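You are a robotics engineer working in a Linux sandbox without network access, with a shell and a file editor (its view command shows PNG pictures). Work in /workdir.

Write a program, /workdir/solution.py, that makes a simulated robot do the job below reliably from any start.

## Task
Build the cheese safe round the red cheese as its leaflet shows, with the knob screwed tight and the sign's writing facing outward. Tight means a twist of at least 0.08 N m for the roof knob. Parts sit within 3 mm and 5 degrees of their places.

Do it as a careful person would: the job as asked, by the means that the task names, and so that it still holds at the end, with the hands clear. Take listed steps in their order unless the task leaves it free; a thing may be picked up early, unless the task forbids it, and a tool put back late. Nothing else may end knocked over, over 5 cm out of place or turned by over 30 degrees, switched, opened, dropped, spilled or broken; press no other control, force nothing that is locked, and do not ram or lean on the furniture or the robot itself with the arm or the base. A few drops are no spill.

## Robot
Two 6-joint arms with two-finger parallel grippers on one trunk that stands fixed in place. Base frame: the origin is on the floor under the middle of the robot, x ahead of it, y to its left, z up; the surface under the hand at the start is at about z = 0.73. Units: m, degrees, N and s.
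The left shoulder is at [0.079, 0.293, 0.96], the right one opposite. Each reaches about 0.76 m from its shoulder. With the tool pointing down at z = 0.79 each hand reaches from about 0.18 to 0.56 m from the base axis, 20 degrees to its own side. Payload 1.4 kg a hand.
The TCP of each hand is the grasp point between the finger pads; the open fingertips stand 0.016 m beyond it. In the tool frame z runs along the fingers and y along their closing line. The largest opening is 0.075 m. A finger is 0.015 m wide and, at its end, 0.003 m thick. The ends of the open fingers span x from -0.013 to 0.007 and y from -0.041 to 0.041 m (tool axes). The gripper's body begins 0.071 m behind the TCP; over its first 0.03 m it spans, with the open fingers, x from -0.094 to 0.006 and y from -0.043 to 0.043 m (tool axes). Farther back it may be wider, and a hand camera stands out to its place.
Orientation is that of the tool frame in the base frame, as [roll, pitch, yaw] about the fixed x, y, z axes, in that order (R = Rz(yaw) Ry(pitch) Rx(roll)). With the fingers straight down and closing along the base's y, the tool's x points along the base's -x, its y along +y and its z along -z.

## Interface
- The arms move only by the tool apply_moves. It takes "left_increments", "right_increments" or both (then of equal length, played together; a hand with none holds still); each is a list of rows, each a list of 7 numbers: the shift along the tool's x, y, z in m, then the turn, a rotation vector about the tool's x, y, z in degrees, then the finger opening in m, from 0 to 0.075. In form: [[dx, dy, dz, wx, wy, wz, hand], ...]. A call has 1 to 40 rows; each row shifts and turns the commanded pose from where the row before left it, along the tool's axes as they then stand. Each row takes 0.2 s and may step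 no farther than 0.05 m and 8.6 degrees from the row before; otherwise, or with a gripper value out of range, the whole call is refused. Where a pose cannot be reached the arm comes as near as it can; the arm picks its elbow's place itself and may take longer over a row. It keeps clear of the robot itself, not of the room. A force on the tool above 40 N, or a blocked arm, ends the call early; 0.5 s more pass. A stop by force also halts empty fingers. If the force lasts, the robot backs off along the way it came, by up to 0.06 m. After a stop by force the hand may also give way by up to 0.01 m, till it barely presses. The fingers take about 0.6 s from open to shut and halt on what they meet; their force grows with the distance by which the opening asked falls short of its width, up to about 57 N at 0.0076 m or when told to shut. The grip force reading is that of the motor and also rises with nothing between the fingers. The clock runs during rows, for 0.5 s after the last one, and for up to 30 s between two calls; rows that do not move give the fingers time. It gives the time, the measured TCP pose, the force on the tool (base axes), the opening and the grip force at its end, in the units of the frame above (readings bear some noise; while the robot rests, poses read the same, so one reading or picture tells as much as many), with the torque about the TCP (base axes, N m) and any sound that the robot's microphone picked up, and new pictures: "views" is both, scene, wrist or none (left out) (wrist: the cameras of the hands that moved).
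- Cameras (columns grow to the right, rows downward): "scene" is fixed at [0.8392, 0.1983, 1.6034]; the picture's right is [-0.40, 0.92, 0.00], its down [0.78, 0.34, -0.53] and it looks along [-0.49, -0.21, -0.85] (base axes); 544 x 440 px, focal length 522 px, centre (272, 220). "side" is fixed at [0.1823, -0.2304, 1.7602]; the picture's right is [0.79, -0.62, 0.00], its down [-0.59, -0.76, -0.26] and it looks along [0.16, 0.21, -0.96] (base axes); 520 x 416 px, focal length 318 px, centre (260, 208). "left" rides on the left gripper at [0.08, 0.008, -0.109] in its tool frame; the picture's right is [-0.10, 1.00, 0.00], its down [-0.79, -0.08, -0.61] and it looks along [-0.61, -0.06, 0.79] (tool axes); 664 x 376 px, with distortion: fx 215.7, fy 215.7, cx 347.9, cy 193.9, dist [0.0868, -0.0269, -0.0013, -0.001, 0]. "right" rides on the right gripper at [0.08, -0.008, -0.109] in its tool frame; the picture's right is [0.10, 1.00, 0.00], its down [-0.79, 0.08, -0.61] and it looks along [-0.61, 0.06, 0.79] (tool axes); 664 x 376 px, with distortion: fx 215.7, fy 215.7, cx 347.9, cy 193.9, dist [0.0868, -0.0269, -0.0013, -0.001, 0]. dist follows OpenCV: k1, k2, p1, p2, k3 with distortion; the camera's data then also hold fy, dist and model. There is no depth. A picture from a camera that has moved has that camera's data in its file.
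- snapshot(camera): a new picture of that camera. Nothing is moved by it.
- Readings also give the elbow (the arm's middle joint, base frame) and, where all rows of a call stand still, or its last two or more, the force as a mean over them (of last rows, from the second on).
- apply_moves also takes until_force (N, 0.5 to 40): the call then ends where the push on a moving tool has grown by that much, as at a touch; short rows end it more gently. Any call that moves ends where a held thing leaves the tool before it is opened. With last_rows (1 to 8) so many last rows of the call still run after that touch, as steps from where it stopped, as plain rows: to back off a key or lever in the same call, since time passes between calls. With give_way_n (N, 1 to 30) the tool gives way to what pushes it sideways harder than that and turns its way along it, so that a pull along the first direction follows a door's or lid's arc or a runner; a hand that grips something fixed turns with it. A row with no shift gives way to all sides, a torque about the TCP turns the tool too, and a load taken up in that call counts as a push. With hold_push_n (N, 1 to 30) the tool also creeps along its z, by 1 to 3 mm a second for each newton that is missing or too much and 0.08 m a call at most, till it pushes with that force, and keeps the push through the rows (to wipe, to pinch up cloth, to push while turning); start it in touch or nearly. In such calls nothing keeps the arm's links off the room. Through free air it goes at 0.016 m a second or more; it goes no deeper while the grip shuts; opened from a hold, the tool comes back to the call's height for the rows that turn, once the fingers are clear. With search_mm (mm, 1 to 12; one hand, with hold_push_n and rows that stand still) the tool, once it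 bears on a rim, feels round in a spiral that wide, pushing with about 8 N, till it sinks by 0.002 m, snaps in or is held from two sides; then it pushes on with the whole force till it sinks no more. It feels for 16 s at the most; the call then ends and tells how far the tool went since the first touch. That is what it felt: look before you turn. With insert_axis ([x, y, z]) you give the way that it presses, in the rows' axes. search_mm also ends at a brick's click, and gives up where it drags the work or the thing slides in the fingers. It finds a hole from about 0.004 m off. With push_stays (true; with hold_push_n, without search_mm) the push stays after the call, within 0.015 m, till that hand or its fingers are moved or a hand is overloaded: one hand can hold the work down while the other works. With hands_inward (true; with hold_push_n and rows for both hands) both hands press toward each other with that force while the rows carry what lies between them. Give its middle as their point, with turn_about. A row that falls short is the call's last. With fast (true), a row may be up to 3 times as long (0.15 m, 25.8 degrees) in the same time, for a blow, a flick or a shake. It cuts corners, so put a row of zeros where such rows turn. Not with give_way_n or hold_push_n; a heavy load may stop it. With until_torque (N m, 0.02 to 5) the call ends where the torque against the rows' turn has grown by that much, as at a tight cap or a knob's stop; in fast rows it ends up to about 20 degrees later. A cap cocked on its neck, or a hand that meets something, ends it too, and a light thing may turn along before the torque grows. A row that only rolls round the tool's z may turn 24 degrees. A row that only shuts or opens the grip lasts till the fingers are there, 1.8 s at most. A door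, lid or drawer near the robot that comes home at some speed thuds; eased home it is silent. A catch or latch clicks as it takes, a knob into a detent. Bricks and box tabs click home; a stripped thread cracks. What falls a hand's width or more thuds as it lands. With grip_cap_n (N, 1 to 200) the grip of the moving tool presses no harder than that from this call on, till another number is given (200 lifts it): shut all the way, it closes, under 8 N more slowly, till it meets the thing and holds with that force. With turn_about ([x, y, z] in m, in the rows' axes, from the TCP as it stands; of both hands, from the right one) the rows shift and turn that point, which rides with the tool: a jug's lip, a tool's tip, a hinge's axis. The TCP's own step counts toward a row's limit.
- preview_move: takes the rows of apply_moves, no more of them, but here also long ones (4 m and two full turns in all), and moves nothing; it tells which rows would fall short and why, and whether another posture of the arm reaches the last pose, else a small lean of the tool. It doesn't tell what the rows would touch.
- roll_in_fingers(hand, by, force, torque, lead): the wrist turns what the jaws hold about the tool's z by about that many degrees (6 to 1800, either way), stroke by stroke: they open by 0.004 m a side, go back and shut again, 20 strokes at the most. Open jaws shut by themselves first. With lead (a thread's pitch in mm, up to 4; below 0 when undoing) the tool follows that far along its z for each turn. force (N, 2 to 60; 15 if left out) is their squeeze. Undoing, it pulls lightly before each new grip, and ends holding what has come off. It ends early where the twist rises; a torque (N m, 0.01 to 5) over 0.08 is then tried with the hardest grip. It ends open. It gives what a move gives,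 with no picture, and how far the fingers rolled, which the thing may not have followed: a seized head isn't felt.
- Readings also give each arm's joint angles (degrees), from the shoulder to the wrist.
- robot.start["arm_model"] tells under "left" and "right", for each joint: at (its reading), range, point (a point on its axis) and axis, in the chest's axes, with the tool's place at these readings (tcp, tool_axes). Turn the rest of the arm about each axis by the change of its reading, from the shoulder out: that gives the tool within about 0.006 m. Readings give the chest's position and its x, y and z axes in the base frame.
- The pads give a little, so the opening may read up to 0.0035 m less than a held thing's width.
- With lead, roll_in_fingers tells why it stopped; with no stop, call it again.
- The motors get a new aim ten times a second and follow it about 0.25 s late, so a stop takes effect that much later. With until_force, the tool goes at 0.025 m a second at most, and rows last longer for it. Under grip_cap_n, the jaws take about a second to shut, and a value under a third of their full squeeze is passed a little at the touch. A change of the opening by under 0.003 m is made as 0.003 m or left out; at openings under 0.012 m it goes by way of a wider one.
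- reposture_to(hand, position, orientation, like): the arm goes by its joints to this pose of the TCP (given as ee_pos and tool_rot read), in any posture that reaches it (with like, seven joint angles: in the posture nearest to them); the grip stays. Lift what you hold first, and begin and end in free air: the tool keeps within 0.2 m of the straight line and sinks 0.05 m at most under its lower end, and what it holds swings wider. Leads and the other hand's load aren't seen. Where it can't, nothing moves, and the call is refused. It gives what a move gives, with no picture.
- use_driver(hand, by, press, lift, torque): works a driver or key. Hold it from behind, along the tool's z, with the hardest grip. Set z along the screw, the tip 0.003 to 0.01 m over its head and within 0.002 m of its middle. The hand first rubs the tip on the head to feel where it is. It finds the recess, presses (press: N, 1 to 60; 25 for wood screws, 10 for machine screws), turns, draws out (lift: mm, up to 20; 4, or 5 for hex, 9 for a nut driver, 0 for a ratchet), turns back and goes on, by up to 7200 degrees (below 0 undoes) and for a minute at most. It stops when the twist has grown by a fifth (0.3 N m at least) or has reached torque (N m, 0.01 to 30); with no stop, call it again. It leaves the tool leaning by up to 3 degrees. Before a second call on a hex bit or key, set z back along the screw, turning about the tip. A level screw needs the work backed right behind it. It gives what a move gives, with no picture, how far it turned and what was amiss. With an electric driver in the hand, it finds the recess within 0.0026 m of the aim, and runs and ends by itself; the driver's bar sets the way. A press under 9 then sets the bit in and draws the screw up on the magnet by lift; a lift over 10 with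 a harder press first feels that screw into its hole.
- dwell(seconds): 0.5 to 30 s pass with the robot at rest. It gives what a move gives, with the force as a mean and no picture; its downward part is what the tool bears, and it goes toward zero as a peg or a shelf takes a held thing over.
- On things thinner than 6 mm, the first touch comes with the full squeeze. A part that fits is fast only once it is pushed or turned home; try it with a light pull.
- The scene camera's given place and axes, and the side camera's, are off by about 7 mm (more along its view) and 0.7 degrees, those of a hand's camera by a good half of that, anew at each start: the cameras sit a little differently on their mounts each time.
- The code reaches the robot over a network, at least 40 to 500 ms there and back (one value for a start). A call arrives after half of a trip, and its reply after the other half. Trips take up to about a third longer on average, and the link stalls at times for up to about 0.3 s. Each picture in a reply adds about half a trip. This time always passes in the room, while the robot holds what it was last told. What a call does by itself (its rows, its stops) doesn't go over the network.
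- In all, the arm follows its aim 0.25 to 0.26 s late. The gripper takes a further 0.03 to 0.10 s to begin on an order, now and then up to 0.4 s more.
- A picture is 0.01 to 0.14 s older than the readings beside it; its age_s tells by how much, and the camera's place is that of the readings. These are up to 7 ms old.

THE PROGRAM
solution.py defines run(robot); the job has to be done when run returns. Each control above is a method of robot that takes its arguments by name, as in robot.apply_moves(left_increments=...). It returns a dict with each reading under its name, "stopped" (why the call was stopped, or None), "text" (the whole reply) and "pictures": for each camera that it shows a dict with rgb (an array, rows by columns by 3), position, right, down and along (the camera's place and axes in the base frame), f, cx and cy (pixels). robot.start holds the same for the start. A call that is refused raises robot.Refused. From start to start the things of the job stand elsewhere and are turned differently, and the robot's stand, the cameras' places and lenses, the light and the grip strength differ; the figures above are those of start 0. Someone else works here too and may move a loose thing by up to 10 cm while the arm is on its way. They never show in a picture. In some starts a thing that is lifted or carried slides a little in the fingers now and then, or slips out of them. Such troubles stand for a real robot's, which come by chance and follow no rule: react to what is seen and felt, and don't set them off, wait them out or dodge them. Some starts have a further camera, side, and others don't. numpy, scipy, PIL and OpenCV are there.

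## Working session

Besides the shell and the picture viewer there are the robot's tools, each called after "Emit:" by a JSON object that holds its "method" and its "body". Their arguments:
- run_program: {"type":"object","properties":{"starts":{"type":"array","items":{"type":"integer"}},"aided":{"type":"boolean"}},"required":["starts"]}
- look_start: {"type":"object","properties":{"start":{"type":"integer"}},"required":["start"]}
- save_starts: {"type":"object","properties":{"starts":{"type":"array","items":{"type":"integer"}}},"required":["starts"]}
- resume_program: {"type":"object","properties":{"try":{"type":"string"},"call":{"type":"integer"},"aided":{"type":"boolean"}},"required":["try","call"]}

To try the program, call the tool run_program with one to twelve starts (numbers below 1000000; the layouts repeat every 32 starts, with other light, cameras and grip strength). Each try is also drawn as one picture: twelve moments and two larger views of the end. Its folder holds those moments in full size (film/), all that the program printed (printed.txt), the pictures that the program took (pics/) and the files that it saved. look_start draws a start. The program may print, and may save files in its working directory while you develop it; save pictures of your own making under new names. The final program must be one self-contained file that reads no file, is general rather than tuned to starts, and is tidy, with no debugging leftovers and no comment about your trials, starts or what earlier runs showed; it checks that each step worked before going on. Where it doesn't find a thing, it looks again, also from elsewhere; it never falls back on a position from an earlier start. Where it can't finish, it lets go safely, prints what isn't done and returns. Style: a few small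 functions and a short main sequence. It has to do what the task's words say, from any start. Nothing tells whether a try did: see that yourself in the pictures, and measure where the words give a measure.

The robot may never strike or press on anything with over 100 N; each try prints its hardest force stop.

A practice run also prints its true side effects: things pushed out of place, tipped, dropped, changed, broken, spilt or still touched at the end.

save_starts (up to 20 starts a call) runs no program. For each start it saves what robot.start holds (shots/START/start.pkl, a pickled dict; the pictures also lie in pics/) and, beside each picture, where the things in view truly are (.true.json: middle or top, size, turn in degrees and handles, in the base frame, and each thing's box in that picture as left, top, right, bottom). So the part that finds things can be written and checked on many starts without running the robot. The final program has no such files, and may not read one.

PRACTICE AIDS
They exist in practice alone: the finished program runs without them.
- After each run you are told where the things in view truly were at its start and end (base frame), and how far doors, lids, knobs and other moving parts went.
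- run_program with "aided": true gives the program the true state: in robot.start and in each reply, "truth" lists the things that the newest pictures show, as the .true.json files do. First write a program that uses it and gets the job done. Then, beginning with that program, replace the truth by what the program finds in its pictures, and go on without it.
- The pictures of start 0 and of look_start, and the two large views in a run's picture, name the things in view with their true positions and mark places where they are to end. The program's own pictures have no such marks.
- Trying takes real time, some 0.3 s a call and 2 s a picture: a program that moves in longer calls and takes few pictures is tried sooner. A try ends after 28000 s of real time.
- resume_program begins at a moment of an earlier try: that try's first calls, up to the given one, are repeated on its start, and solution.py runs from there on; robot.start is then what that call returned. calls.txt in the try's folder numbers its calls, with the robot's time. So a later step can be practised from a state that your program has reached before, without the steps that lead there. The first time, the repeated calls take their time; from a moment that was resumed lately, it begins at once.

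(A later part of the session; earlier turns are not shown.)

View /workdir/v/ends057.png

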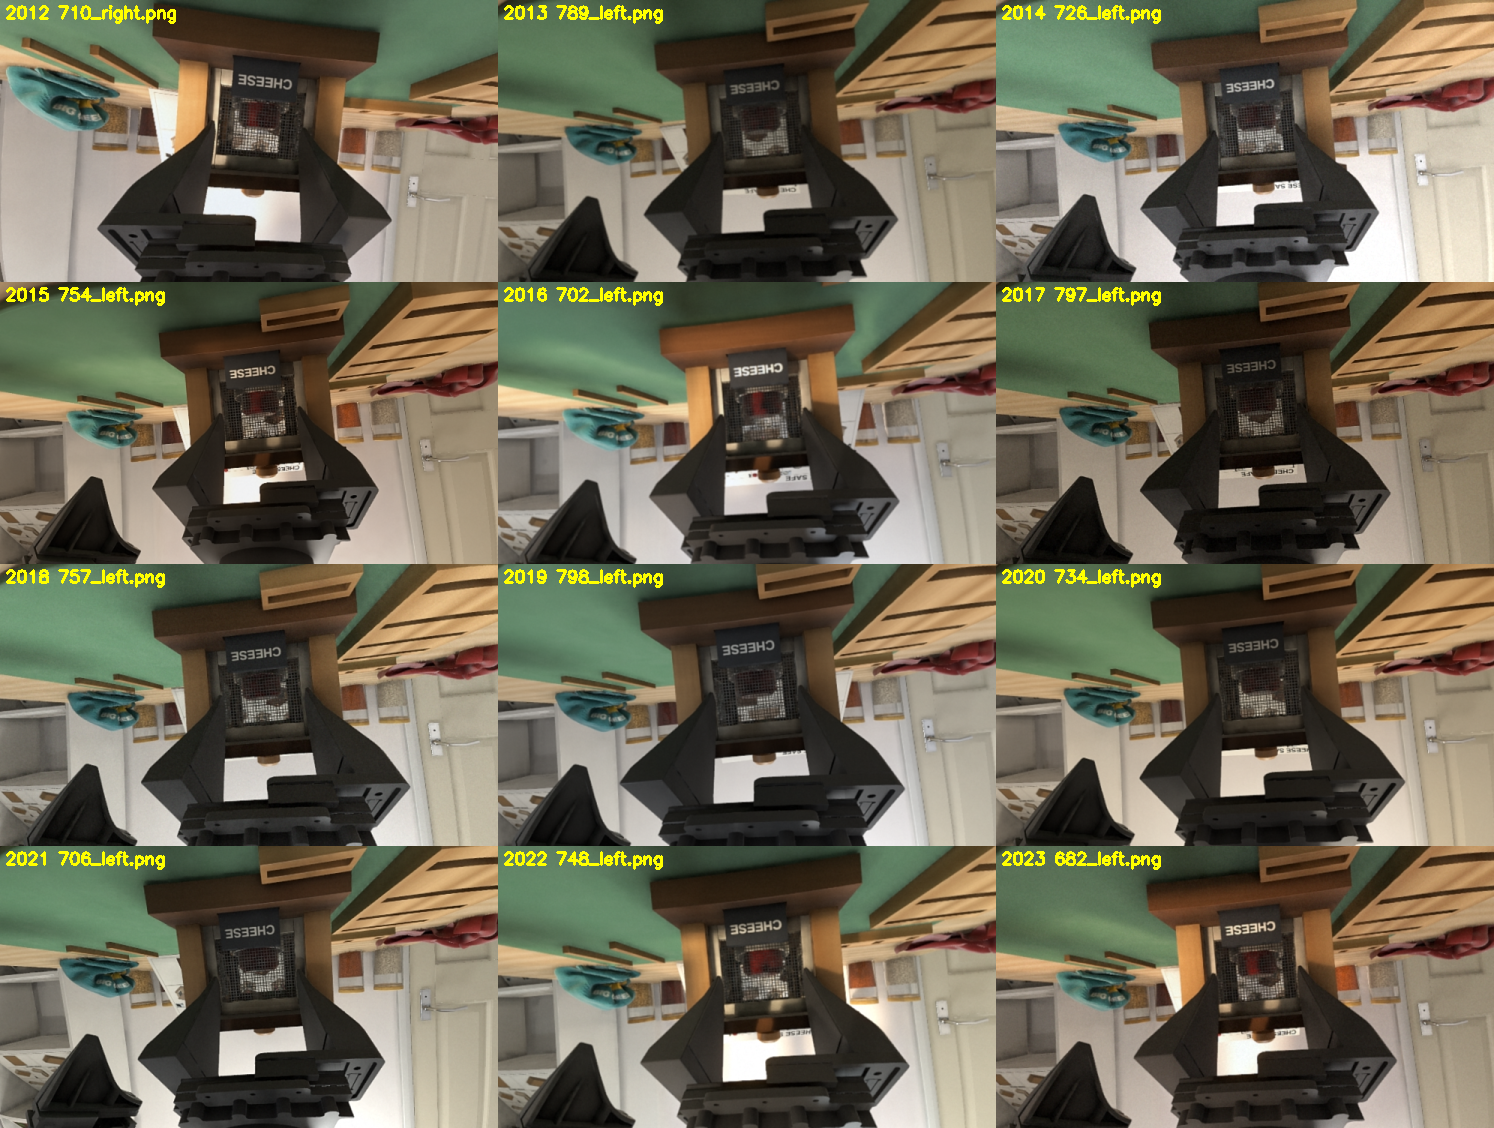

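Emit:
{"method": "run_program", "body": {"starts": [2024,2025,2026,2027,2028,2029,2030,2031,2032,2033,2034,2035]}}

```text
start 2024: the program ran to its end; ended at 1591 s after 748 calls; force stops 0; side effects: none; picture: runs/058_start2024/film.png
truly, at the start (base frame, m): corner post middle [0.605, 0.285, 0.802], turned -90.0 degrees; corner post middle [0.605, 0.227, 0.802], turned 0.0 degrees; corner post middle [0.605, 0.169, 0.802], turned -90.0 degrees; corner post middle [0.605, 0.111, 0.802], turned 180.0 degrees; fly screen middle [0.365, 0.23, 0.79], turned -90.0 degrees; fly screen middle [0.411, 0.23, 0.79], turned -90.0 degrees; fly screen middle [0.457, 0.23, 0.79], turned -90.0 degrees; fly screen middle [0.503, 0.23, 0.79], turned -90.0 degrees; cheese dish middle [0.377, -0.093, 0.75], turned -178.0 degrees; waxed cheese truckle middle [0.351, -0.365, 0.756], turned 151.0 degrees; cheese safe roof middle [0.565, -0.24, 0.763], turned -90.0 degrees; slate sign middle [0.36, 0.095, 0.765], turned -90.0 degrees; roof knob middle [0.313, 0.275, 0.745], turned -79.0 degrees; green work board middle [0.49, -0.01, 0.745], turned -90.0 degrees; cheese safe base middle [0.524, -0.022, 0.754], turned -90.0 degrees
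truly, at the end (base frame, m): corner post middle [0.539, 0.107, 0.808], turned 179.0 degrees; corner post middle [0.411, -0.013, 0.808], turned -2.0 degrees; corner post middle [0.415, 0.111, 0.808], turned -92.0 degrees; corner post middle [0.535, -0.017, 0.808], turned 89.0 degrees; fly screen middle [0.413, 0.049, 0.811], turned -92.0 degrees; fly screen middle [0.477, 0.109, 0.811], turned -2.0 degrees; fly screen middle [0.473, -0.015, 0.811], turned -2.0 degrees; fly screen middle [0.537, 0.044, 0.811], turned -92.0 degrees; cheese dish middle [0.476, 0.046, 0.774], turned -170.0 degrees; waxed cheese truckle middle [0.476, 0.046, 0.789], turned 85.0 degrees; cheese safe roof middle [0.475, 0.047, 0.871], turned -93.0 degrees; slate sign middle [0.387, 0.049, 0.771], turned -91.0 degrees; roof knob middle [0.475, 0.047, 0.886], turned -108.0 degrees; cheese safe base middle [0.465, 0.047, 0.754], turned -91.0 degrees; green work board middle [0.49, -0.01, 0.745], turned -90.0 degrees
Trouble: the cheese is not seated.
Trouble: the left arm cannot reach.

start 2025: the program ran to its end; ended at 1334 s after 674 calls; force stops 0; side effects: none; picture: runs/058_start2025/film.png
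truly, at the start (base frame, m): corner post middle [0.605, 0.235, 0.802], turned -90.0 degrees; corner post middle [0.605, 0.177, 0.802], turned 0.0 degrees; corner post middle [0.605, 0.119, 0.802], turned -90.0 degrees; corner post middle [0.605, 0.061, 0.802], turned -180.0 degrees; fly screen middle [0.365, 0.18, 0.79], turned -90.0 degrees; fly screen middle [0.411, 0.18, 0.79], turned -90.0 degrees; fly screen middle [0.457, 0.18, 0.79], turned -90.0 degrees; fly screen middle [0.503, 0.18, 0.79], turned -90.0 degrees; cheese dish middle [0.377, -0.168, 0.75], turned 98.0 degrees; waxed cheese truckle middle [0.387, -0.41, 0.756], turned -24.0 degrees; cheese safe roof middle [0.565, -0.29, 0.763], turned -90.0 degrees; slate sign middle [0.36, 0.045, 0.765], turned -90.0 degrees; roof knob middle [0.419, 0.093, 0.755], turned -90.0 degrees; cheese safe base middle [0.525, -0.072, 0.754], turned -90.0 degrees; green work board middle [0.49, -0.06, 0.745], turned -90.0 degrees
truly, at the end (base frame, m): corner post middle [0.535, 0.061, 0.808], turned 179.0 degrees; corner post middle [0.409, -0.061, 0.808], turned -1.0 degrees; corner post middle [0.411, 0.063, 0.808], turned -91.0 degrees; corner post middle [0.533, -0.063, 0.808], turned 89.0 degrees; fly screen middle [0.41, 0.002, 0.811], turned -92.0 degrees; fly screen middle [0.474, 0.062, 0.811], turned -2.0 degrees; fly screen middle [0.471, -0.062, 0.811], turned -2.0 degrees; fly screen middle [0.534, -0.002, 0.811], turned -92.0 degrees; cheese dish middle [0.473, -0.001, 0.774], turned 100.0 degrees; waxed cheese truckle middle [0.472, -0.001, 0.789], turned 3.0 degrees; cheese safe roof middle [0.472, 0.0, 0.871], turned -92.0 degrees; slate sign middle [0.384, 0.002, 0.771], turned -91.0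 degrees; roof knob middle [0.472, 0.0, 0.886], turned -57.0 degrees; cheese safe base middle [0.462, 0.0, 0.754], turned -91.0 degrees; green work board middle [0.49, -0.06, 0.745], turned -90.0 degrees

start 2026: the program ran to its end; ended at 1542 s after 647 calls; force stops 0; side effects: none; picture: runs/058_start2026/film.png
truly, at the start (base frame, m): corner post middle [0.605, 0.335, 0.802], turned -90.0 degrees; corner post middle [0.605, 0.277, 0.802], turned 0.0 degrees; corner post middle [0.605, 0.219, 0.802], turned -90.0 degrees; corner post middle [0.605, 0.161, 0.802], turned 180.0 degrees; fly screen middle [0.365, 0.28, 0.79], turned -90.0 degrees; fly screen middle [0.411, 0.28, 0.79], turned -90.0 degrees; fly screen middle [0.457, 0.28, 0.79], turned -90.0 degrees; fly screen middle [0.503, 0.28, 0.79], turned -90.0 degrees; cheese dish middle [0.417, -0.124, 0.75], turned -147.0 degrees; waxed cheese truckle middle [0.382, -0.283, 0.761], turned 2.0 degrees; cheese safe roof middle [0.565, -0.19, 0.763], turned -90.0 degrees; slate sign middle [0.36, 0.145, 0.765], turned -90.0 degrees; roof knob middle [0.365, 0.06, 0.755], turned -74.0 degrees; green work board middle [0.49, 0.04, 0.745], turned -90.0 degrees; cheese safe base middle [0.524, 0.028, 0.754], turned -90.0 degrees
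truly, at the end (base frame, m): corner post middle [0.538, 0.158, 0.808], turned 178.0 degrees; corner post middle [0.409, 0.039, 0.808], turned -2.0 degrees; corner post middle [0.414, 0.163, 0.808], turned -92.0 degrees; corner post middle [0.533, 0.034, 0.808], turned 88.0 degrees; fly screen middle [0.412, 0.101, 0.811], turned -93.0 degrees; fly screen middle [0.477, 0.161, 0.811], turned -3.0 degrees; fly screen middle [0.471, 0.037, 0.811], turned -3.0 degrees; fly screen middle [0.536, 0.096, 0.811], turned -93.0 degrees; cheese dish middle [0.474, 0.098, 0.774], turned -152.0 degrees; waxed cheese truckle middle [0.474, 0.097, 0.789], turned -3.0 degrees; cheese safe roof middle [0.474, 0.099, 0.871], turned -93.0 degrees; slate sign middle [0.385, 0.101, 0.771], turned -92.0 degrees; roof knob middle [0.474, 0.099, 0.886], turned -17.0 degrees; cheese safe base middle [0.463, 0.099, 0.754], turned -92.0 degrees; green work board middle [0.49, 0.04, 0.745], turned -90.0 degrees

start 2027: the program ran to its end; ended at 1472 s after 665 calls; force stops 0; side effects: none; picture: runs/058_start2027/film.png
truly, at the start (base frame, m): corner post middle [0.605, 0.235, 0.802], turned -90.0 degrees; corner post middle [0.605, 0.177, 0.802], turned 0.0 degrees; corner post middle [0.605, 0.119, 0.802], turned -90.0 degrees; corner post middle [0.605, 0.061, 0.802], turned 180.0 degrees; fly screen middle [0.365, 0.18, 0.79], turned -90.0 degrees; fly screen middle [0.411, 0.18, 0.79], turned -90.0 degrees; fly screen middle [0.457, 0.18, 0.79], turned -90.0 degrees; fly screen middle [0.503, 0.18, 0.79], turned -90.0 degrees; cheese dish middle [0.378, -0.238, 0.75], turned -4.0 degrees; waxed cheese truckle middle [0.411, -0.422, 0.751],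 turned 4.0 degrees; cheese safe roof middle [0.565, -0.29, 0.763], turned -90.0 degrees; slate sign middle [0.36, 0.045, 0.765], turned -90.0 degrees; roof knob middle [0.397, 0.092, 0.755], turned -170.0 degrees; cheese safe base middle [0.524, -0.072, 0.754], turned -90.0 degrees; green work board middle [0.49, -0.06, 0.745], turned -90.0 degrees
truly, at the end (base frame, m): corner post middle [0.534, 0.062, 0.808], turned -180.0 degrees; corner post middle [0.408, -0.061, 0.808], turned -1.0 degrees; corner post middle [0.41, 0.063, 0.808], turned -90.0 degrees; corner post middle [0.532, -0.062, 0.808], turned 90.0 degrees; fly screen middle [0.409, 0.002, 0.811], turned -91.0 degrees; fly screen middle [0.472, 0.063, 0.811], turned -1.0 degrees; fly screen middle [0.47, -0.061, 0.811], turned -1.0 degrees; fly screen middle [0.533, -0.001, 0.811], turned -91.0 degrees; cheese dish middle [0.472, 0.0, 0.774], turned -9.0 degrees; waxed cheese truckle middle [0.472, -0.001, 0.789], turned 6.0 degrees; cheese safe roof middle [0.471, 0.001, 0.871], turned -92.0 degrees; slate sign middle [0.382, 0.002, 0.771], turned -90.0 degrees; roof knob middle [0.471, 0.001, 0.886], turned 98.0 degrees; cheese safe base middle [0.461, 0.001, 0.754], turned -90.0 degrees; green work board middle [0.49, -0.06, 0.745], turned -90.0 degrees
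Trouble: the sign is not where it was.

start 2028: the program ran to its end; ended at 1483 s after 731 calls; force stops 0; side effects: none; picture: runs/058_start2028/film.png
truly, at the start (base frame, m): corner post middle [0.605, 0.285, 0.802], turned -90.0 degrees; corner post middle [0.605, 0.227, 0.802], turned 0.0 degrees; corner post middle [0.605, 0.169, 0.802], turned -90.0 degrees; corner post middle [0.605, 0.111, 0.802], turned -180.0 degrees; fly screen middle [0.365, 0.23, 0.79], turned -90.0 degrees; fly screen middle [0.411, 0.23, 0.79], turned -90.0 degrees; fly screen middle [0.457, 0.23, 0.79], turned -90.0 degrees; fly screen middle [0.503, 0.23, 0.79], turned -90.0 degrees; cheese dish middle [0.39, -0.175, 0.75], turned -90.0 degrees; waxed cheese truckle middle [0.352, -0.354, 0.757], turned -130.0 degrees; cheese safe roof middle [0.565, -0.24, 0.763], turned -90.0 degrees; slate sign middle [0.36, 0.095, 0.765], turned -90.0 degrees; roof knob middle [0.316, -0.125, 0.745], turned 123.0 degrees; cheese safe base middle [0.524, -0.022, 0.754], turned -90.0 degrees; green work board middle [0.49, -0.01, 0.745], turned -90.0 degrees
truly, at the end (base frame, m): corner post middle [0.539, 0.105, 0.808], turned 179.0 degrees; corner post middle [0.412, -0.015, 0.808], turned -2.0 degrees; corner post middle [0.415, 0.109, 0.808], turned -91.0 degrees; corner post middle [0.536, -0.019, 0.808], turned 89.0 degrees; fly screen middle [0.414, 0.047, 0.811], turned -92.0 degrees; fly screen middle [0.478, 0.107, 0.811], turned -2.0 degrees; fly screen middle [0.473, -0.017, 0.811], turned -2.0 degrees; fly screen middle [0.538, 0.043, 0.811], turned -92.0 degrees; cheese dish middle [0.476, 0.043, 0.774], turned -92.0 degrees; waxed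 cheese truckle middle [0.477, 0.044, 0.789], turned -106.0 degrees; cheese safe roof middle [0.476, 0.045, 0.871], turned -92.0 degrees; slate sign middle [0.387, 0.047, 0.771], turned -91.0 degrees; roof knob middle [0.476, 0.045, 0.886], turned 118.0 degrees; cheese safe base middle [0.465, 0.045, 0.754], turned -91.0 degrees; green work board middle [0.49, -0.01, 0.745], turned -90.0 degrees
Trouble: the cheese is not seated.

start 2029: the program ran to its end; ended at 1349 s after 666 calls; force stops 0; side effects: none; picture: runs/058_start2029/film.png
truly, at the start (base frame, m): corner post middle [0.555, 0.235, 0.802], turned -90.0 degrees; corner post middle [0.555, 0.177, 0.802], turned 0.0 degrees; corner post middle [0.555, 0.119, 0.802], turned -90.0 degrees; corner post middle [0.555, 0.061, 0.802], turned -180.0 degrees; fly screen middle [0.315, 0.18, 0.79], turned -90.0 degrees; fly screen middle [0.361, 0.18, 0.79], turned -90.0 degrees; fly screen middle [0.407, 0.18, 0.79], turned -90.0 degrees; fly screen middle [0.453, 0.18, 0.79], turned -90.0 degrees; cheese dish middle [0.34, -0.225, 0.75], turned -90.0 degrees; waxed cheese truckle middle [0.284, -0.405, 0.757], turned 2.0 degrees; cheese safe roof middle [0.515, -0.29, 0.763], turned -90.0 degrees; slate sign middle [0.31, 0.045, 0.765], turned -90.0 degrees; roof knob middle [0.263, 0.067, 0.745], turned -80.0 degrees; cheese safe base middle [0.474, -0.072, 0.754], turned -90.0 degrees; green work board middle [0.44, -0.06, 0.745], turned -90.0 degrees
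truly, at the end (base frame, m): corner post middle [0.514, 0.026, 0.808], turned -180.0 degrees; corner post middle [0.389, -0.097, 0.808], turned 0.0 degrees; corner post middle [0.39, 0.027, 0.808], turned -90.0 degrees; corner post middle [0.513, -0.098, 0.808], turned 90.0 degrees; fly screen middle [0.39, -0.034, 0.811], turned -91.0 degrees; fly screen middle [0.453, 0.027, 0.811], turned -1.0 degrees; fly screen middle [0.451, -0.097, 0.811], turned -1.0 degrees; fly screen middle [0.514, -0.036, 0.811], turned -91.0 degrees; cheese dish middle [0.453, -0.036, 0.774], turned -93.0 degrees; waxed cheese truckle middle [0.452, -0.036, 0.789], turned 3.0 degrees; cheese safe roof middle [0.452, -0.035, 0.871], turned -91.0 degrees; slate sign middle [0.363, -0.035, 0.771], turned -90.0 degrees; roof knob middle [0.452, -0.035, 0.886], turned -21.0 degrees; green work board middle [0.44, -0.06, 0.745], turned -90.0 degrees; cheese safe base middle [0.441, -0.035, 0.754], turned -90.0 degrees

start 2030: the program ran to its end; ended at 1416 s after 647 calls; force stops 0; side effects: none; picture: runs/058_start2030/film.png
truly, at the start (base frame, m): corner post middle [0.605, 0.285, 0.802], turned -90.0 degrees; corner post middle [0.605, 0.227, 0.802], turned 0.0 degrees; corner post middle [0.605, 0.169, 0.802], turned -90.0 degrees; corner post middle [0.605, 0.111, 0.802], turned 180.0 degrees; fly screen middle [0.365, 0.23, 0.79], turned -90.0 degrees; fly screen middle [0.411, 0.23, 0.79], turned -90.0 degrees; fly screen middle [0.457, 0.23, 0.79], turned -90.0 degrees; fly screen middle [0.503, 0.23, 0.79], turned -90.0 degrees; cheese dish middle [0.404, -0.179, 0.75], turned 149.0 degrees; waxed cheese truckle middle [0.397, -0.365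, 0.756], turned -150.0 degrees; cheese safe roof middle [0.565, -0.24, 0.763], turned -90.0 degrees; slate sign middle [0.36, 0.095, 0.765], turned -90.0 degrees; roof knob middle [0.314, 0.012, 0.745], turned -122.0 degrees; green work board middle [0.49, -0.01, 0.745], turned -90.0 degrees; cheese safe base middle [0.524, -0.022, 0.754], turned -90.0 degrees
truly, at the end (base frame, m): corner post middle [0.536, 0.11, 0.808], turned 179.0 degrees; corner post middle [0.409, -0.011, 0.808], turned -1.0 degrees; corner post middle [0.412, 0.113, 0.808], turned -91.0 degrees; corner post middle [0.532, -0.014, 0.808], turned 89.0 degrees; fly screen middle [0.41, 0.052, 0.811], turned -92.0 degrees; fly screen middle [0.475, 0.112, 0.811], turned -2.0 degrees; fly screen middle [0.47, -0.013, 0.811], turned -2.0 degrees; fly screen middle [0.534, 0.047, 0.811], turned -92.0 degrees; cheese dish middle [0.474, 0.049, 0.774], turned 134.0 degrees; waxed cheese truckle middle [0.473, 0.048, 0.789], turned -157.0 degrees; cheese safe roof middle [0.472, 0.05, 0.871], turned -92.0 degrees; slate sign middle [0.384, 0.051, 0.771], turned -91.0 degrees; roof knob middle [0.472, 0.05, 0.886], turned -125.0 degrees; cheese safe base middle [0.462, 0.05, 0.754], turned -91.0 degrees; green work board middle [0.49, -0.01, 0.745], turned -90.0 degrees; cheese safe leaflet middle [0.793, -0.081, 0.863], turned -93.0 degrees
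Trouble: the dish is not where it was.

start 2031: the program ran to its end; ended at 1360 s after 684 calls; force stops 0; side effects: none; picture: runs/058_start2031/film.png
truly, at the start (base frame, m): corner post middle [0.605, 0.235, 0.802], turned -90.0 degrees; corner post middle [0.605, 0.177, 0.802], turned 0.0 degrees; corner post middle [0.605, 0.119, 0.802], turned -90.0 degrees; corner post middle [0.605, 0.061, 0.802], turned -180.0 degrees; fly screen middle [0.365, 0.18, 0.79], turned -90.0 degrees; fly screen middle [0.411, 0.18, 0.79], turned -90.0 degrees; fly screen middle [0.457, 0.18, 0.79], turned -90.0 degrees; fly screen middle [0.503, 0.18, 0.79], turned -90.0 degrees; cheese dish middle [0.39, -0.225, 0.75], turned -90.0 degrees; waxed cheese truckle middle [0.354, -0.36, 0.761], turned -64.0 degrees; cheese safe roof middle [0.565, -0.29, 0.763], turned -90.0 degrees; slate sign middle [0.36, 0.045, 0.765], turned -90.0 degrees; roof knob middle [0.337, -0.016, 0.755], turned -33.0 degrees; cheese safe base middle [0.525, -0.072, 0.754], turned -90.0 degrees; green work board middle [0.49, -0.06, 0.745], turned -90.0 degrees
truly, at the end (base frame, m): corner post middle [0.535, 0.061, 0.808], turned 179.0 degrees; corner post middle [0.407, -0.059, 0.808], turned -2.0 degrees; corner post middle [0.411, 0.064, 0.808], turned -92.0 degrees; corner post middle [0.531, -0.063, 0.808], turned 89.0 degrees; fly screen middle [0.409, 0.003, 0.811], turned -92.0 degrees; fly screen middle [0.473, 0.063, 0.811], turned -2.0 degrees; fly screen middle [0.468, -0.061, 0.811], turned -2.0 degrees; fly screen middle [0.533, -0.002, 0.811], turned -92.0 degrees; cheese dish middle [0.471, -0.001, 0.774], turned -94.0 degrees; waxed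 cheese truckle middle [0.472, 0.0, 0.789], turned -62.0 degrees; cheese safe roof middle [0.471, 0.001, 0.871], turned -92.0 degrees; slate sign middle [0.382, 0.003, 0.771], turned -91.0 degrees; roof knob middle [0.471, 0.001, 0.886], turned -6.0 degrees; cheese safe base middle [0.46, 0.001, 0.754], turned -91.0 degrees; green work board middle [0.49, -0.06, 0.745], turned -90.0 degrees
Trouble: the cheese is not seated.

start 2032: the program ran to its end; ended at 1302 s after 656 calls; force stops 0; side effects: none; picture: runs/058_start2032/film.png
truly, at the start (base frame, m): corner post middle [0.605, 0.185, 0.802], turned -90.0 degrees; corner post middle [0.605, 0.127, 0.802], turned 0.0 degrees; corner post middle [0.605, 0.069, 0.802], turned -90.0 degrees; corner post middle [0.605, 0.011, 0.802], turned -180.0 degrees; fly screen middle [0.365, 0.13, 0.79], turned -90.0 degrees; fly screen middle [0.411, 0.13, 0.79], turned -90.0 degrees; fly screen middle [0.457, 0.13, 0.79], turned -90.0 degrees; fly screen middle [0.503, 0.13, 0.79], turned -90.0 degrees; cheese dish middle [0.39, -0.275, 0.75], turned -90.0 degrees; waxed cheese truckle middle [0.45, -0.47, 0.751], turned -62.0 degrees; cheese safe roof middle [0.565, -0.34, 0.763], turned -90.0 degrees; slate sign middle [0.36, -0.005, 0.765], turned -90.0 degrees; roof knob middle [0.314, -0.038, 0.745], turned -130.0 degrees; green work board middle [0.49, -0.11, 0.745], turned -90.0 degrees; cheese safe base middle [0.525, -0.122, 0.754], turned -90.0 degrees
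truly, at the end (base frame, m): corner post middle [0.534, 0.01, 0.808], turned 179.0 degrees; corner post middle [0.407, -0.111, 0.808], turned -1.0 degrees; corner post middle [0.41, 0.013, 0.808], turned -91.0 degrees; corner post middle [0.531, -0.114, 0.808], turned 89.0 degrees; fly screen middle [0.409, -0.049, 0.811], turned -92.0 degrees; fly screen middle [0.473, 0.011, 0.811], turned -2.0 degrees; fly screen middle [0.469, -0.113, 0.811], turned -2.0 degrees; fly screen middle [0.533, -0.053, 0.811], turned -92.0 degrees; cheese dish middle [0.472, -0.052, 0.774], turned -84.0 degrees; waxed cheese truckle middle [0.47, -0.05, 0.789], turned -61.0 degrees; cheese safe roof middle [0.471, -0.051, 0.871], turned -92.0 degrees; slate sign middle [0.382, -0.05, 0.771], turned -91.0 degrees; roof knob middle [0.471, -0.051, 0.886], turned -96.0 degrees; cheese safe base middle [0.46, -0.05, 0.754], turned -91.0 degrees; green work board middle [0.49, -0.11, 0.745], turned -90.0 degrees

start 2033: the program ran to its end; ended at 1478 s after 752 calls; force stops 0; side effects: none; picture: runs/058_start2033/film.png
truly, at the start (base frame, m): corner post middle [0.605, 0.335, 0.802], turned -90.0 degrees; corner post middle [0.605, 0.277, 0.802], turned 0.0 degrees; corner post middle [0.605, 0.219, 0.802], turned -90.0 degrees; corner post middle [0.605, 0.161, 0.802], turned -180.0 degrees; fly screen middle [0.365, 0.28, 0.79], turned -90.0 degrees; fly screen middle [0.411, 0.28, 0.79], turned -90.0 degrees; fly screen middle [0.457, 0.28, 0.79], turned -90.0 degrees; fly screen middle [0.503, 0.28, 0.79], turned -90.0 degrees; cheese dish middle [0.411, -0.142, 0.75], turned 107.0 degrees; waxed cheese truckle middle [0.38, -0.323, 0.751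], turned 162.0 degrees; cheese safe roof middle [0.565, -0.19, 0.763], turned -90.0 degrees; slate sign middle [0.36, 0.145, 0.765], turned -90.0 degrees; roof knob middle [0.332, -0.015, 0.755], turned -122.0 degrees; cheese safe base middle [0.524, 0.028, 0.754], turned -90.0 degrees; green work board middle [0.49, 0.04, 0.745], turned -90.0 degrees
truly, at the end (base frame, m): corner post middle [0.538, 0.157, 0.808], turned 179.0 degrees; corner post middle [0.411, 0.037, 0.808], turned -1.0 degrees; corner post middle [0.414, 0.161, 0.808], turned -91.0 degrees; corner post middle [0.535, 0.033, 0.808], turned 88.0 degrees; fly screen middle [0.413, 0.099, 0.811], turned -92.0 degrees; fly screen middle [0.477, 0.159, 0.811], turned -2.0 degrees; fly screen middle [0.473, 0.035, 0.811], turned -2.0 degrees; fly screen middle [0.537, 0.095, 0.811], turned -92.0 degrees; cheese dish middle [0.476, 0.096, 0.774], turned 105.0 degrees; waxed cheese truckle middle [0.475, 0.096, 0.789], turned 134.0 degrees; cheese safe roof middle [0.475, 0.097, 0.871], turned -92.0 degrees; slate sign middle [0.386, 0.099, 0.771], turned -91.0 degrees; roof knob middle [0.475, 0.097, 0.886], turned -126.0 degrees; cheese safe base middle [0.464, 0.097, 0.754], turned -91.0 degrees; green work board middle [0.49, 0.04, 0.745], turned -90.0 degrees
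Trouble: the right arm cannot reach.
Trouble: the cheese is not seated.
Trouble: the cheese is not seated.

start 2034: the program ran to its end; ended at 1458 s after 681 calls; force stops 0; side effects: none; picture: runs/058_start2034/film.png
truly, at the start (base frame, m): corner post middle [0.555, 0.285, 0.802], turned -90.0 degrees; corner post middle [0.555, 0.227, 0.802], turned 0.0 degrees; corner post middle [0.555, 0.169, 0.802], turned -90.0 degrees; corner post middle [0.555, 0.111, 0.802], turned -180.0 degrees; fly screen middle [0.315, 0.23, 0.79], turned -90.0 degrees; fly screen middle [0.361, 0.23, 0.79], turned -90.0 degrees; fly screen middle [0.407, 0.23, 0.79], turned -90.0 degrees; fly screen middle [0.453, 0.23, 0.79], turned -90.0 degrees; cheese dish middle [0.34, -0.175, 0.75], turned -90.0 degrees; waxed cheese truckle middle [0.384, -0.271, 0.761], turned 9.0 degrees; cheese safe roof middle [0.515, -0.24, 0.763], turned -90.0 degrees; slate sign middle [0.31, 0.095, 0.765], turned -90.0 degrees; roof knob middle [0.316, -0.088, 0.755], turned 119.0 degrees; cheese safe base middle [0.475, -0.022, 0.754], turned -90.0 degrees; green work board middle [0.44, -0.01, 0.745], turned -90.0 degrees
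truly, at the end (base frame, m): corner post middle [0.513, 0.079, 0.808], turned 180.0 degrees; corner post middle [0.387, -0.042, 0.808], turned -2.0 degrees; corner post middle [0.389, 0.082, 0.808], turned -91.0 degrees; corner post middle [0.511, -0.045, 0.808], turned 89.0 degrees; fly screen middle [0.388, 0.02, 0.811], turned -92.0 degrees; fly screen middle [0.452, 0.08, 0.811], turned -2.0 degrees; fly screen middle [0.448, -0.044, 0.811], turned -2.0 degrees; fly screen middle [0.512, 0.016, 0.811], turned -92.0 degrees; cheese dish middle [0.451, 0.017, 0.774], turned -84.0 degrees; waxed cheese truckle middle [0.45, 0.017, 0.789], turned 5.0 degrees; cheese safe roof middle [0.45, 0.018, 0.871], turned -92.0 degrees; slate sign middle [0.361, 0.019, 0.771], turned -91.0 degrees; roof knob middle [0.45, 0.018, 0.886], turned 151.0 degrees; cheese safe base middle [0.439, 0.018, 0.754], turned -91.0 degrees; green work board middle [0.44, -0.01, 0.745], turned -90.0 degrees

start 2035: the program ran to its end; ended at 1537 s after 666 calls; force stops 0; side effects: none; picture: runs/058_start2035/film.png
truly, at the start (base frame, m): corner post middle [0.605, 0.235, 0.802], turned -90.0 degrees; corner post middle [0.605, 0.177, 0.802], turned 0.0 degrees; corner post middle [0.605, 0.119, 0.802], turned -90.0 degrees; corner post middle [0.605, 0.061, 0.802], turned -180.0 degrees; fly screen middle [0.365, 0.18, 0.79], turned -90.0 degrees; fly screen middle [0.411, 0.18, 0.79], turned -90.0 degrees; fly screen middle [0.457, 0.18, 0.79], turned -90.0 degrees; fly screen middle [0.503, 0.18, 0.79], turned -90.0 degrees; cheese dish middle [0.419, -0.234, 0.75], turned 116.0 degrees; waxed cheese truckle middle [0.409, -0.355, 0.761], turned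 77.0 degrees; cheese safe roof middle [0.565, -0.29, 0.763], turned -90.0 degrees; slate sign middle [0.36, 0.045, 0.765], turned -90.0 degrees; roof knob middle [0.316, 0.13, 0.745], turned 90.0 degrees; cheese safe base middle [0.525, -0.072, 0.754], turned -90.0 degrees; green work board middle [0.49, -0.06, 0.745], turned -90.0 degrees
truly, at the end (base frame, m): corner post middle [0.534, 0.062, 0.808], turned -180.0 degrees; corner post middle [0.408, -0.061, 0.808], turned 0.0 degrees; corner post middle [0.41, 0.063, 0.808], turned -90.0 degrees; corner post middle [0.532, -0.062, 0.808], turned 90.0 degrees; fly screen middle [0.409, 0.002, 0.811], turned -91.0 degrees; fly screen middle [0.473, 0.062, 0.811], turned -1.0 degrees; fly screen middle [0.469, -0.061, 0.811], turned -1.0 degrees; fly screen middle [0.533, -0.001, 0.811], turned -91.0 degrees; cheese dish middle [0.472, -0.001, 0.774], turned 115.0 degrees; waxed cheese truckle middle [0.472, -0.002, 0.789], turned 79.0 degrees; cheese safe roof middle [0.471, 0.0, 0.871], turned -92.0 degrees; slate sign middle [0.383, 0.001, 0.771], turned -91.0 degrees; roof knob middle [0.471, 0.0, 0.886], turned 85.0 degrees; cheese safe base middle [0.461, 0.001, 0.754], turned -91.0 degrees; green work board middle [0.49, -0.06, 0.745], turned -90.0 degrees
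Trouble: the roof slipped from the fingers.
```

```bash
cd /workdir; cat > t75.py <<'EOF'
import numpy as np
# posts (4), dish, cheese, roof, sign, base yaw (copied from the run's true end places)
R={2024:([(539,107),(411,-13),(415,111),(535,-17)],(476,46),(476,46),(475,47),(387,49),-91),
2025:([(535,61),(409,-61),(411,63),(533,-63)],(473,-1),(472,-1),(472,0),(384,2),-91),
2026:([(538,158),(409,39),(414,163),(533,34)],(474,98),(474,97),(474,99),(385,101),-92),
2027:([(534,62),(408,-61),(410,63),(532,-62)],(472,0),(472,-1),(471,1),(382,2),-90),
2028:([(539,105),(412,-15),(415,109),(536,-19)],(476,43),(477,44),(476,45),(387,47),-91),
2029:([(514,26),(389,-97),(390,27),(513,-98)],(453,-36),(452,-36),(452,-35),(363,-35),-90),
2030:([(536,110),(409,-11),(412,113),(532,-14)],(474,49),(473,48),(472,50),(384,51),-91),
2031:([(535,61),(407,-59),(411,64),(531,-63)],(471,-1),(472,0),(471,1),(382,3),-91),
2032:([(534,10),(407,-111),(410,13),(531,-114)],(472,-52),(470,-50),(471,-51),(382,-50),-91),
2033:([(538,157),(411,37),(414,161),(535,33)],(476,96),(475,96),(475,97),(386,99),-91),
2034:([(513,79),(387,-42),(389,82),(511,-45)],(451,17),(450,17),(450,18),(361,19),-91),
2035:([(534,62),(408,-61),(410,63),(532,-62)],(472,-1),(472,-2),(471,0),(383,1),-91)}
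for k,(p,d,c,r,s,yb) in R.items():
    a=np.radians(yb+90); u=np.array([np.cos(a),np.sin(a)]); m=np.mean(p,0); n=np.linalg.norm
    print(k,'dish %.1f cheese %.1f roof %.1f sign %.1f'%(n(d-m),n(c-m),n(r-m),n(s-(m-89*u))))
EOF
python3 t75.py
for d in runs/052_start* runs/054_start*; do echo -n "$(basename $d): "; ./sm.sh $(basename $d) | grep '^screwing' | sed 's/k[0-9.]*//g' | awk '{n=NF; s=""; for(i=(n>10?n-9:2);i<=n;i++) s=s" "$i; print s}'; done
python3 - <<'EOF'
import glob,cv2,numpy as np
tiles=[]
for k in range(2024,2036):
    f=sorted(glob.glob(f'runs/058_start{k}/pics/*.png'))[-1]
    im=cv2.imread(f); im=cv2.resize(im,(498,282),interpolation=cv2.INTER_AREA)
    cv2.putText(im,f'{k}',(5,18),0,.55,(0,255,255),2); tiles.append(im)
cv2.imwrite('v/ends058.png',np.vstack([np.hstack(tiles[i:i+3]) for i in range(0,12,3)]))
EOF
cmp solution.py final_v4.py && echo same; grep -n "open(\|pickle\|print(\|#" solution.py
```

```text
2024 dish 1.4 cheese 1.4 roof 0.0 sign 1.1
2025 dish 1.4 cheese 1.0 roof 0.0 sign 1.1
2026 dish 0.7 cheese 1.6 roof 0.7 sign 0.8
2027 dish 1.1 cheese 1.8 roof 0.5 sign 1.5
2028 dish 2.1 cheese 1.8 roof 0.5 sign 0.7
2029 dish 1.6 cheese 0.7 roof 0.7 sign 0.7
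2030 dish 1.8 cheese 1.7 roof 0.6 sign 0.7
2031 dish 1.8 cheese 1.2 roof 0.2 sign 0.7
2032 dish 2.1 cheese 0.7 roof 0.7 sign 1.2
2033 dish 1.8 cheese 1.1 roof 0.5 sign 0.7
2034 dish 1.8 cheese 1.5 roof 0.5 sign 1.1
2035 dish 1.8 cheese 2.7 roof 0.5 sign 1.4
052_start1136:  7 11 6 9 9 8 7 7 26 31
052_start1141:  6 2 7 9 5 6 5 7 25 39
052_start1142:  7 3 7 7 3 8 6 9 38 19
052_start1144:  6 8 13 6 5 7 9 13 42 48
052_start1148:  8 11 8 11 10 8 7 17 43 47
052_start1150:  10 9 7 8 9 7 10 7 23 24
052_start1152:  8 8 8 9 -1 11 8 18 31 24
052_start1156:  7 8 6 4 6 11 5 10 26 37
052_start1157:  5 8 6 4 5 11 8 18 28 25
052_start1161:  4 9 11 10 11 11 8 10 21 46
052_start1165:  9 1 11 7 7 4 6 10 48 31
052_start1167:  14 5 5 11 5 10 11 15 42 43
054_start1019:  8 -1 8 8 12 7 10 18 28 30
054_start109:  9 6 4 1 12 11 13 14 44 35
054_start156:  11 8 12 11 8 4 8 15 31 31
054_start2000:  9 7 9 6 11 3 9 6 21 37
054_start2001:  4 8 8 7 8 5 7 7 37 28
same
30:# ---------------------------------------------------------------- poses
111:# ---------------------------------------------------------------- shapes
189:# ---------------------------------------------------------------- the kit
199:POST_RACK = [(133, 180), (307, -90), (249, 0), (191, -90)]  # y and turn of each post in its rack on the board
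221:# Sections of a finger in the tool frame: z, back x, front x, inner y, outer y.
260:# ---------------------------------------------------------------- pictures
425:# ---------------------------------------------------------------- arms
436:    TRUNK = np.array([[143, 822, 26], [128, 900, 100]])  # front, middle height and half height of its beam and chest
705:# ---------------------------------------------------------------- looking
927:# ---------------------------------------------------------------- handling
1228:# ---------------------------------------------------------------- the steps
1230:STIFF = .18  # N m; well over the thread's own drag and the twist that counts as tight
1232:TIP = np.array([5, 0, 16])  # the lowest edge of the shut fingers as they lean
1490:            print('Trouble: %s.' % trouble)
1499:            print('Not done: %s.' % ', '.join(name for name, *_ in STEPS[k:]))
```

View /workdir/v/ends058.png

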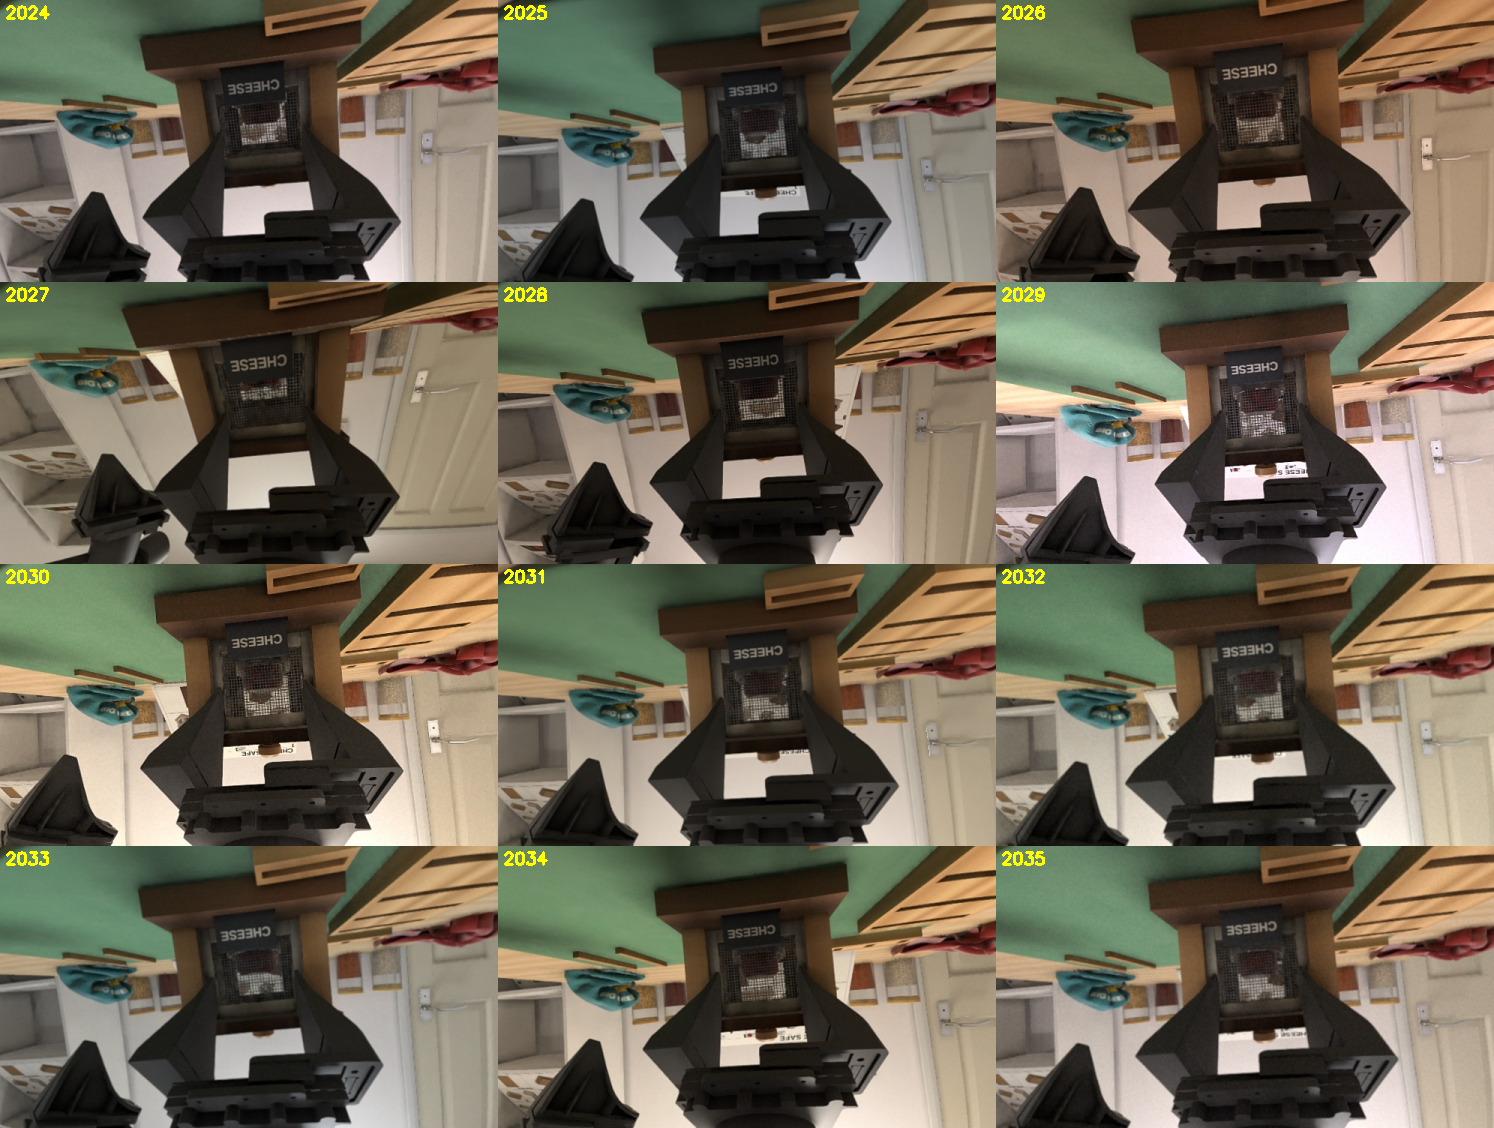

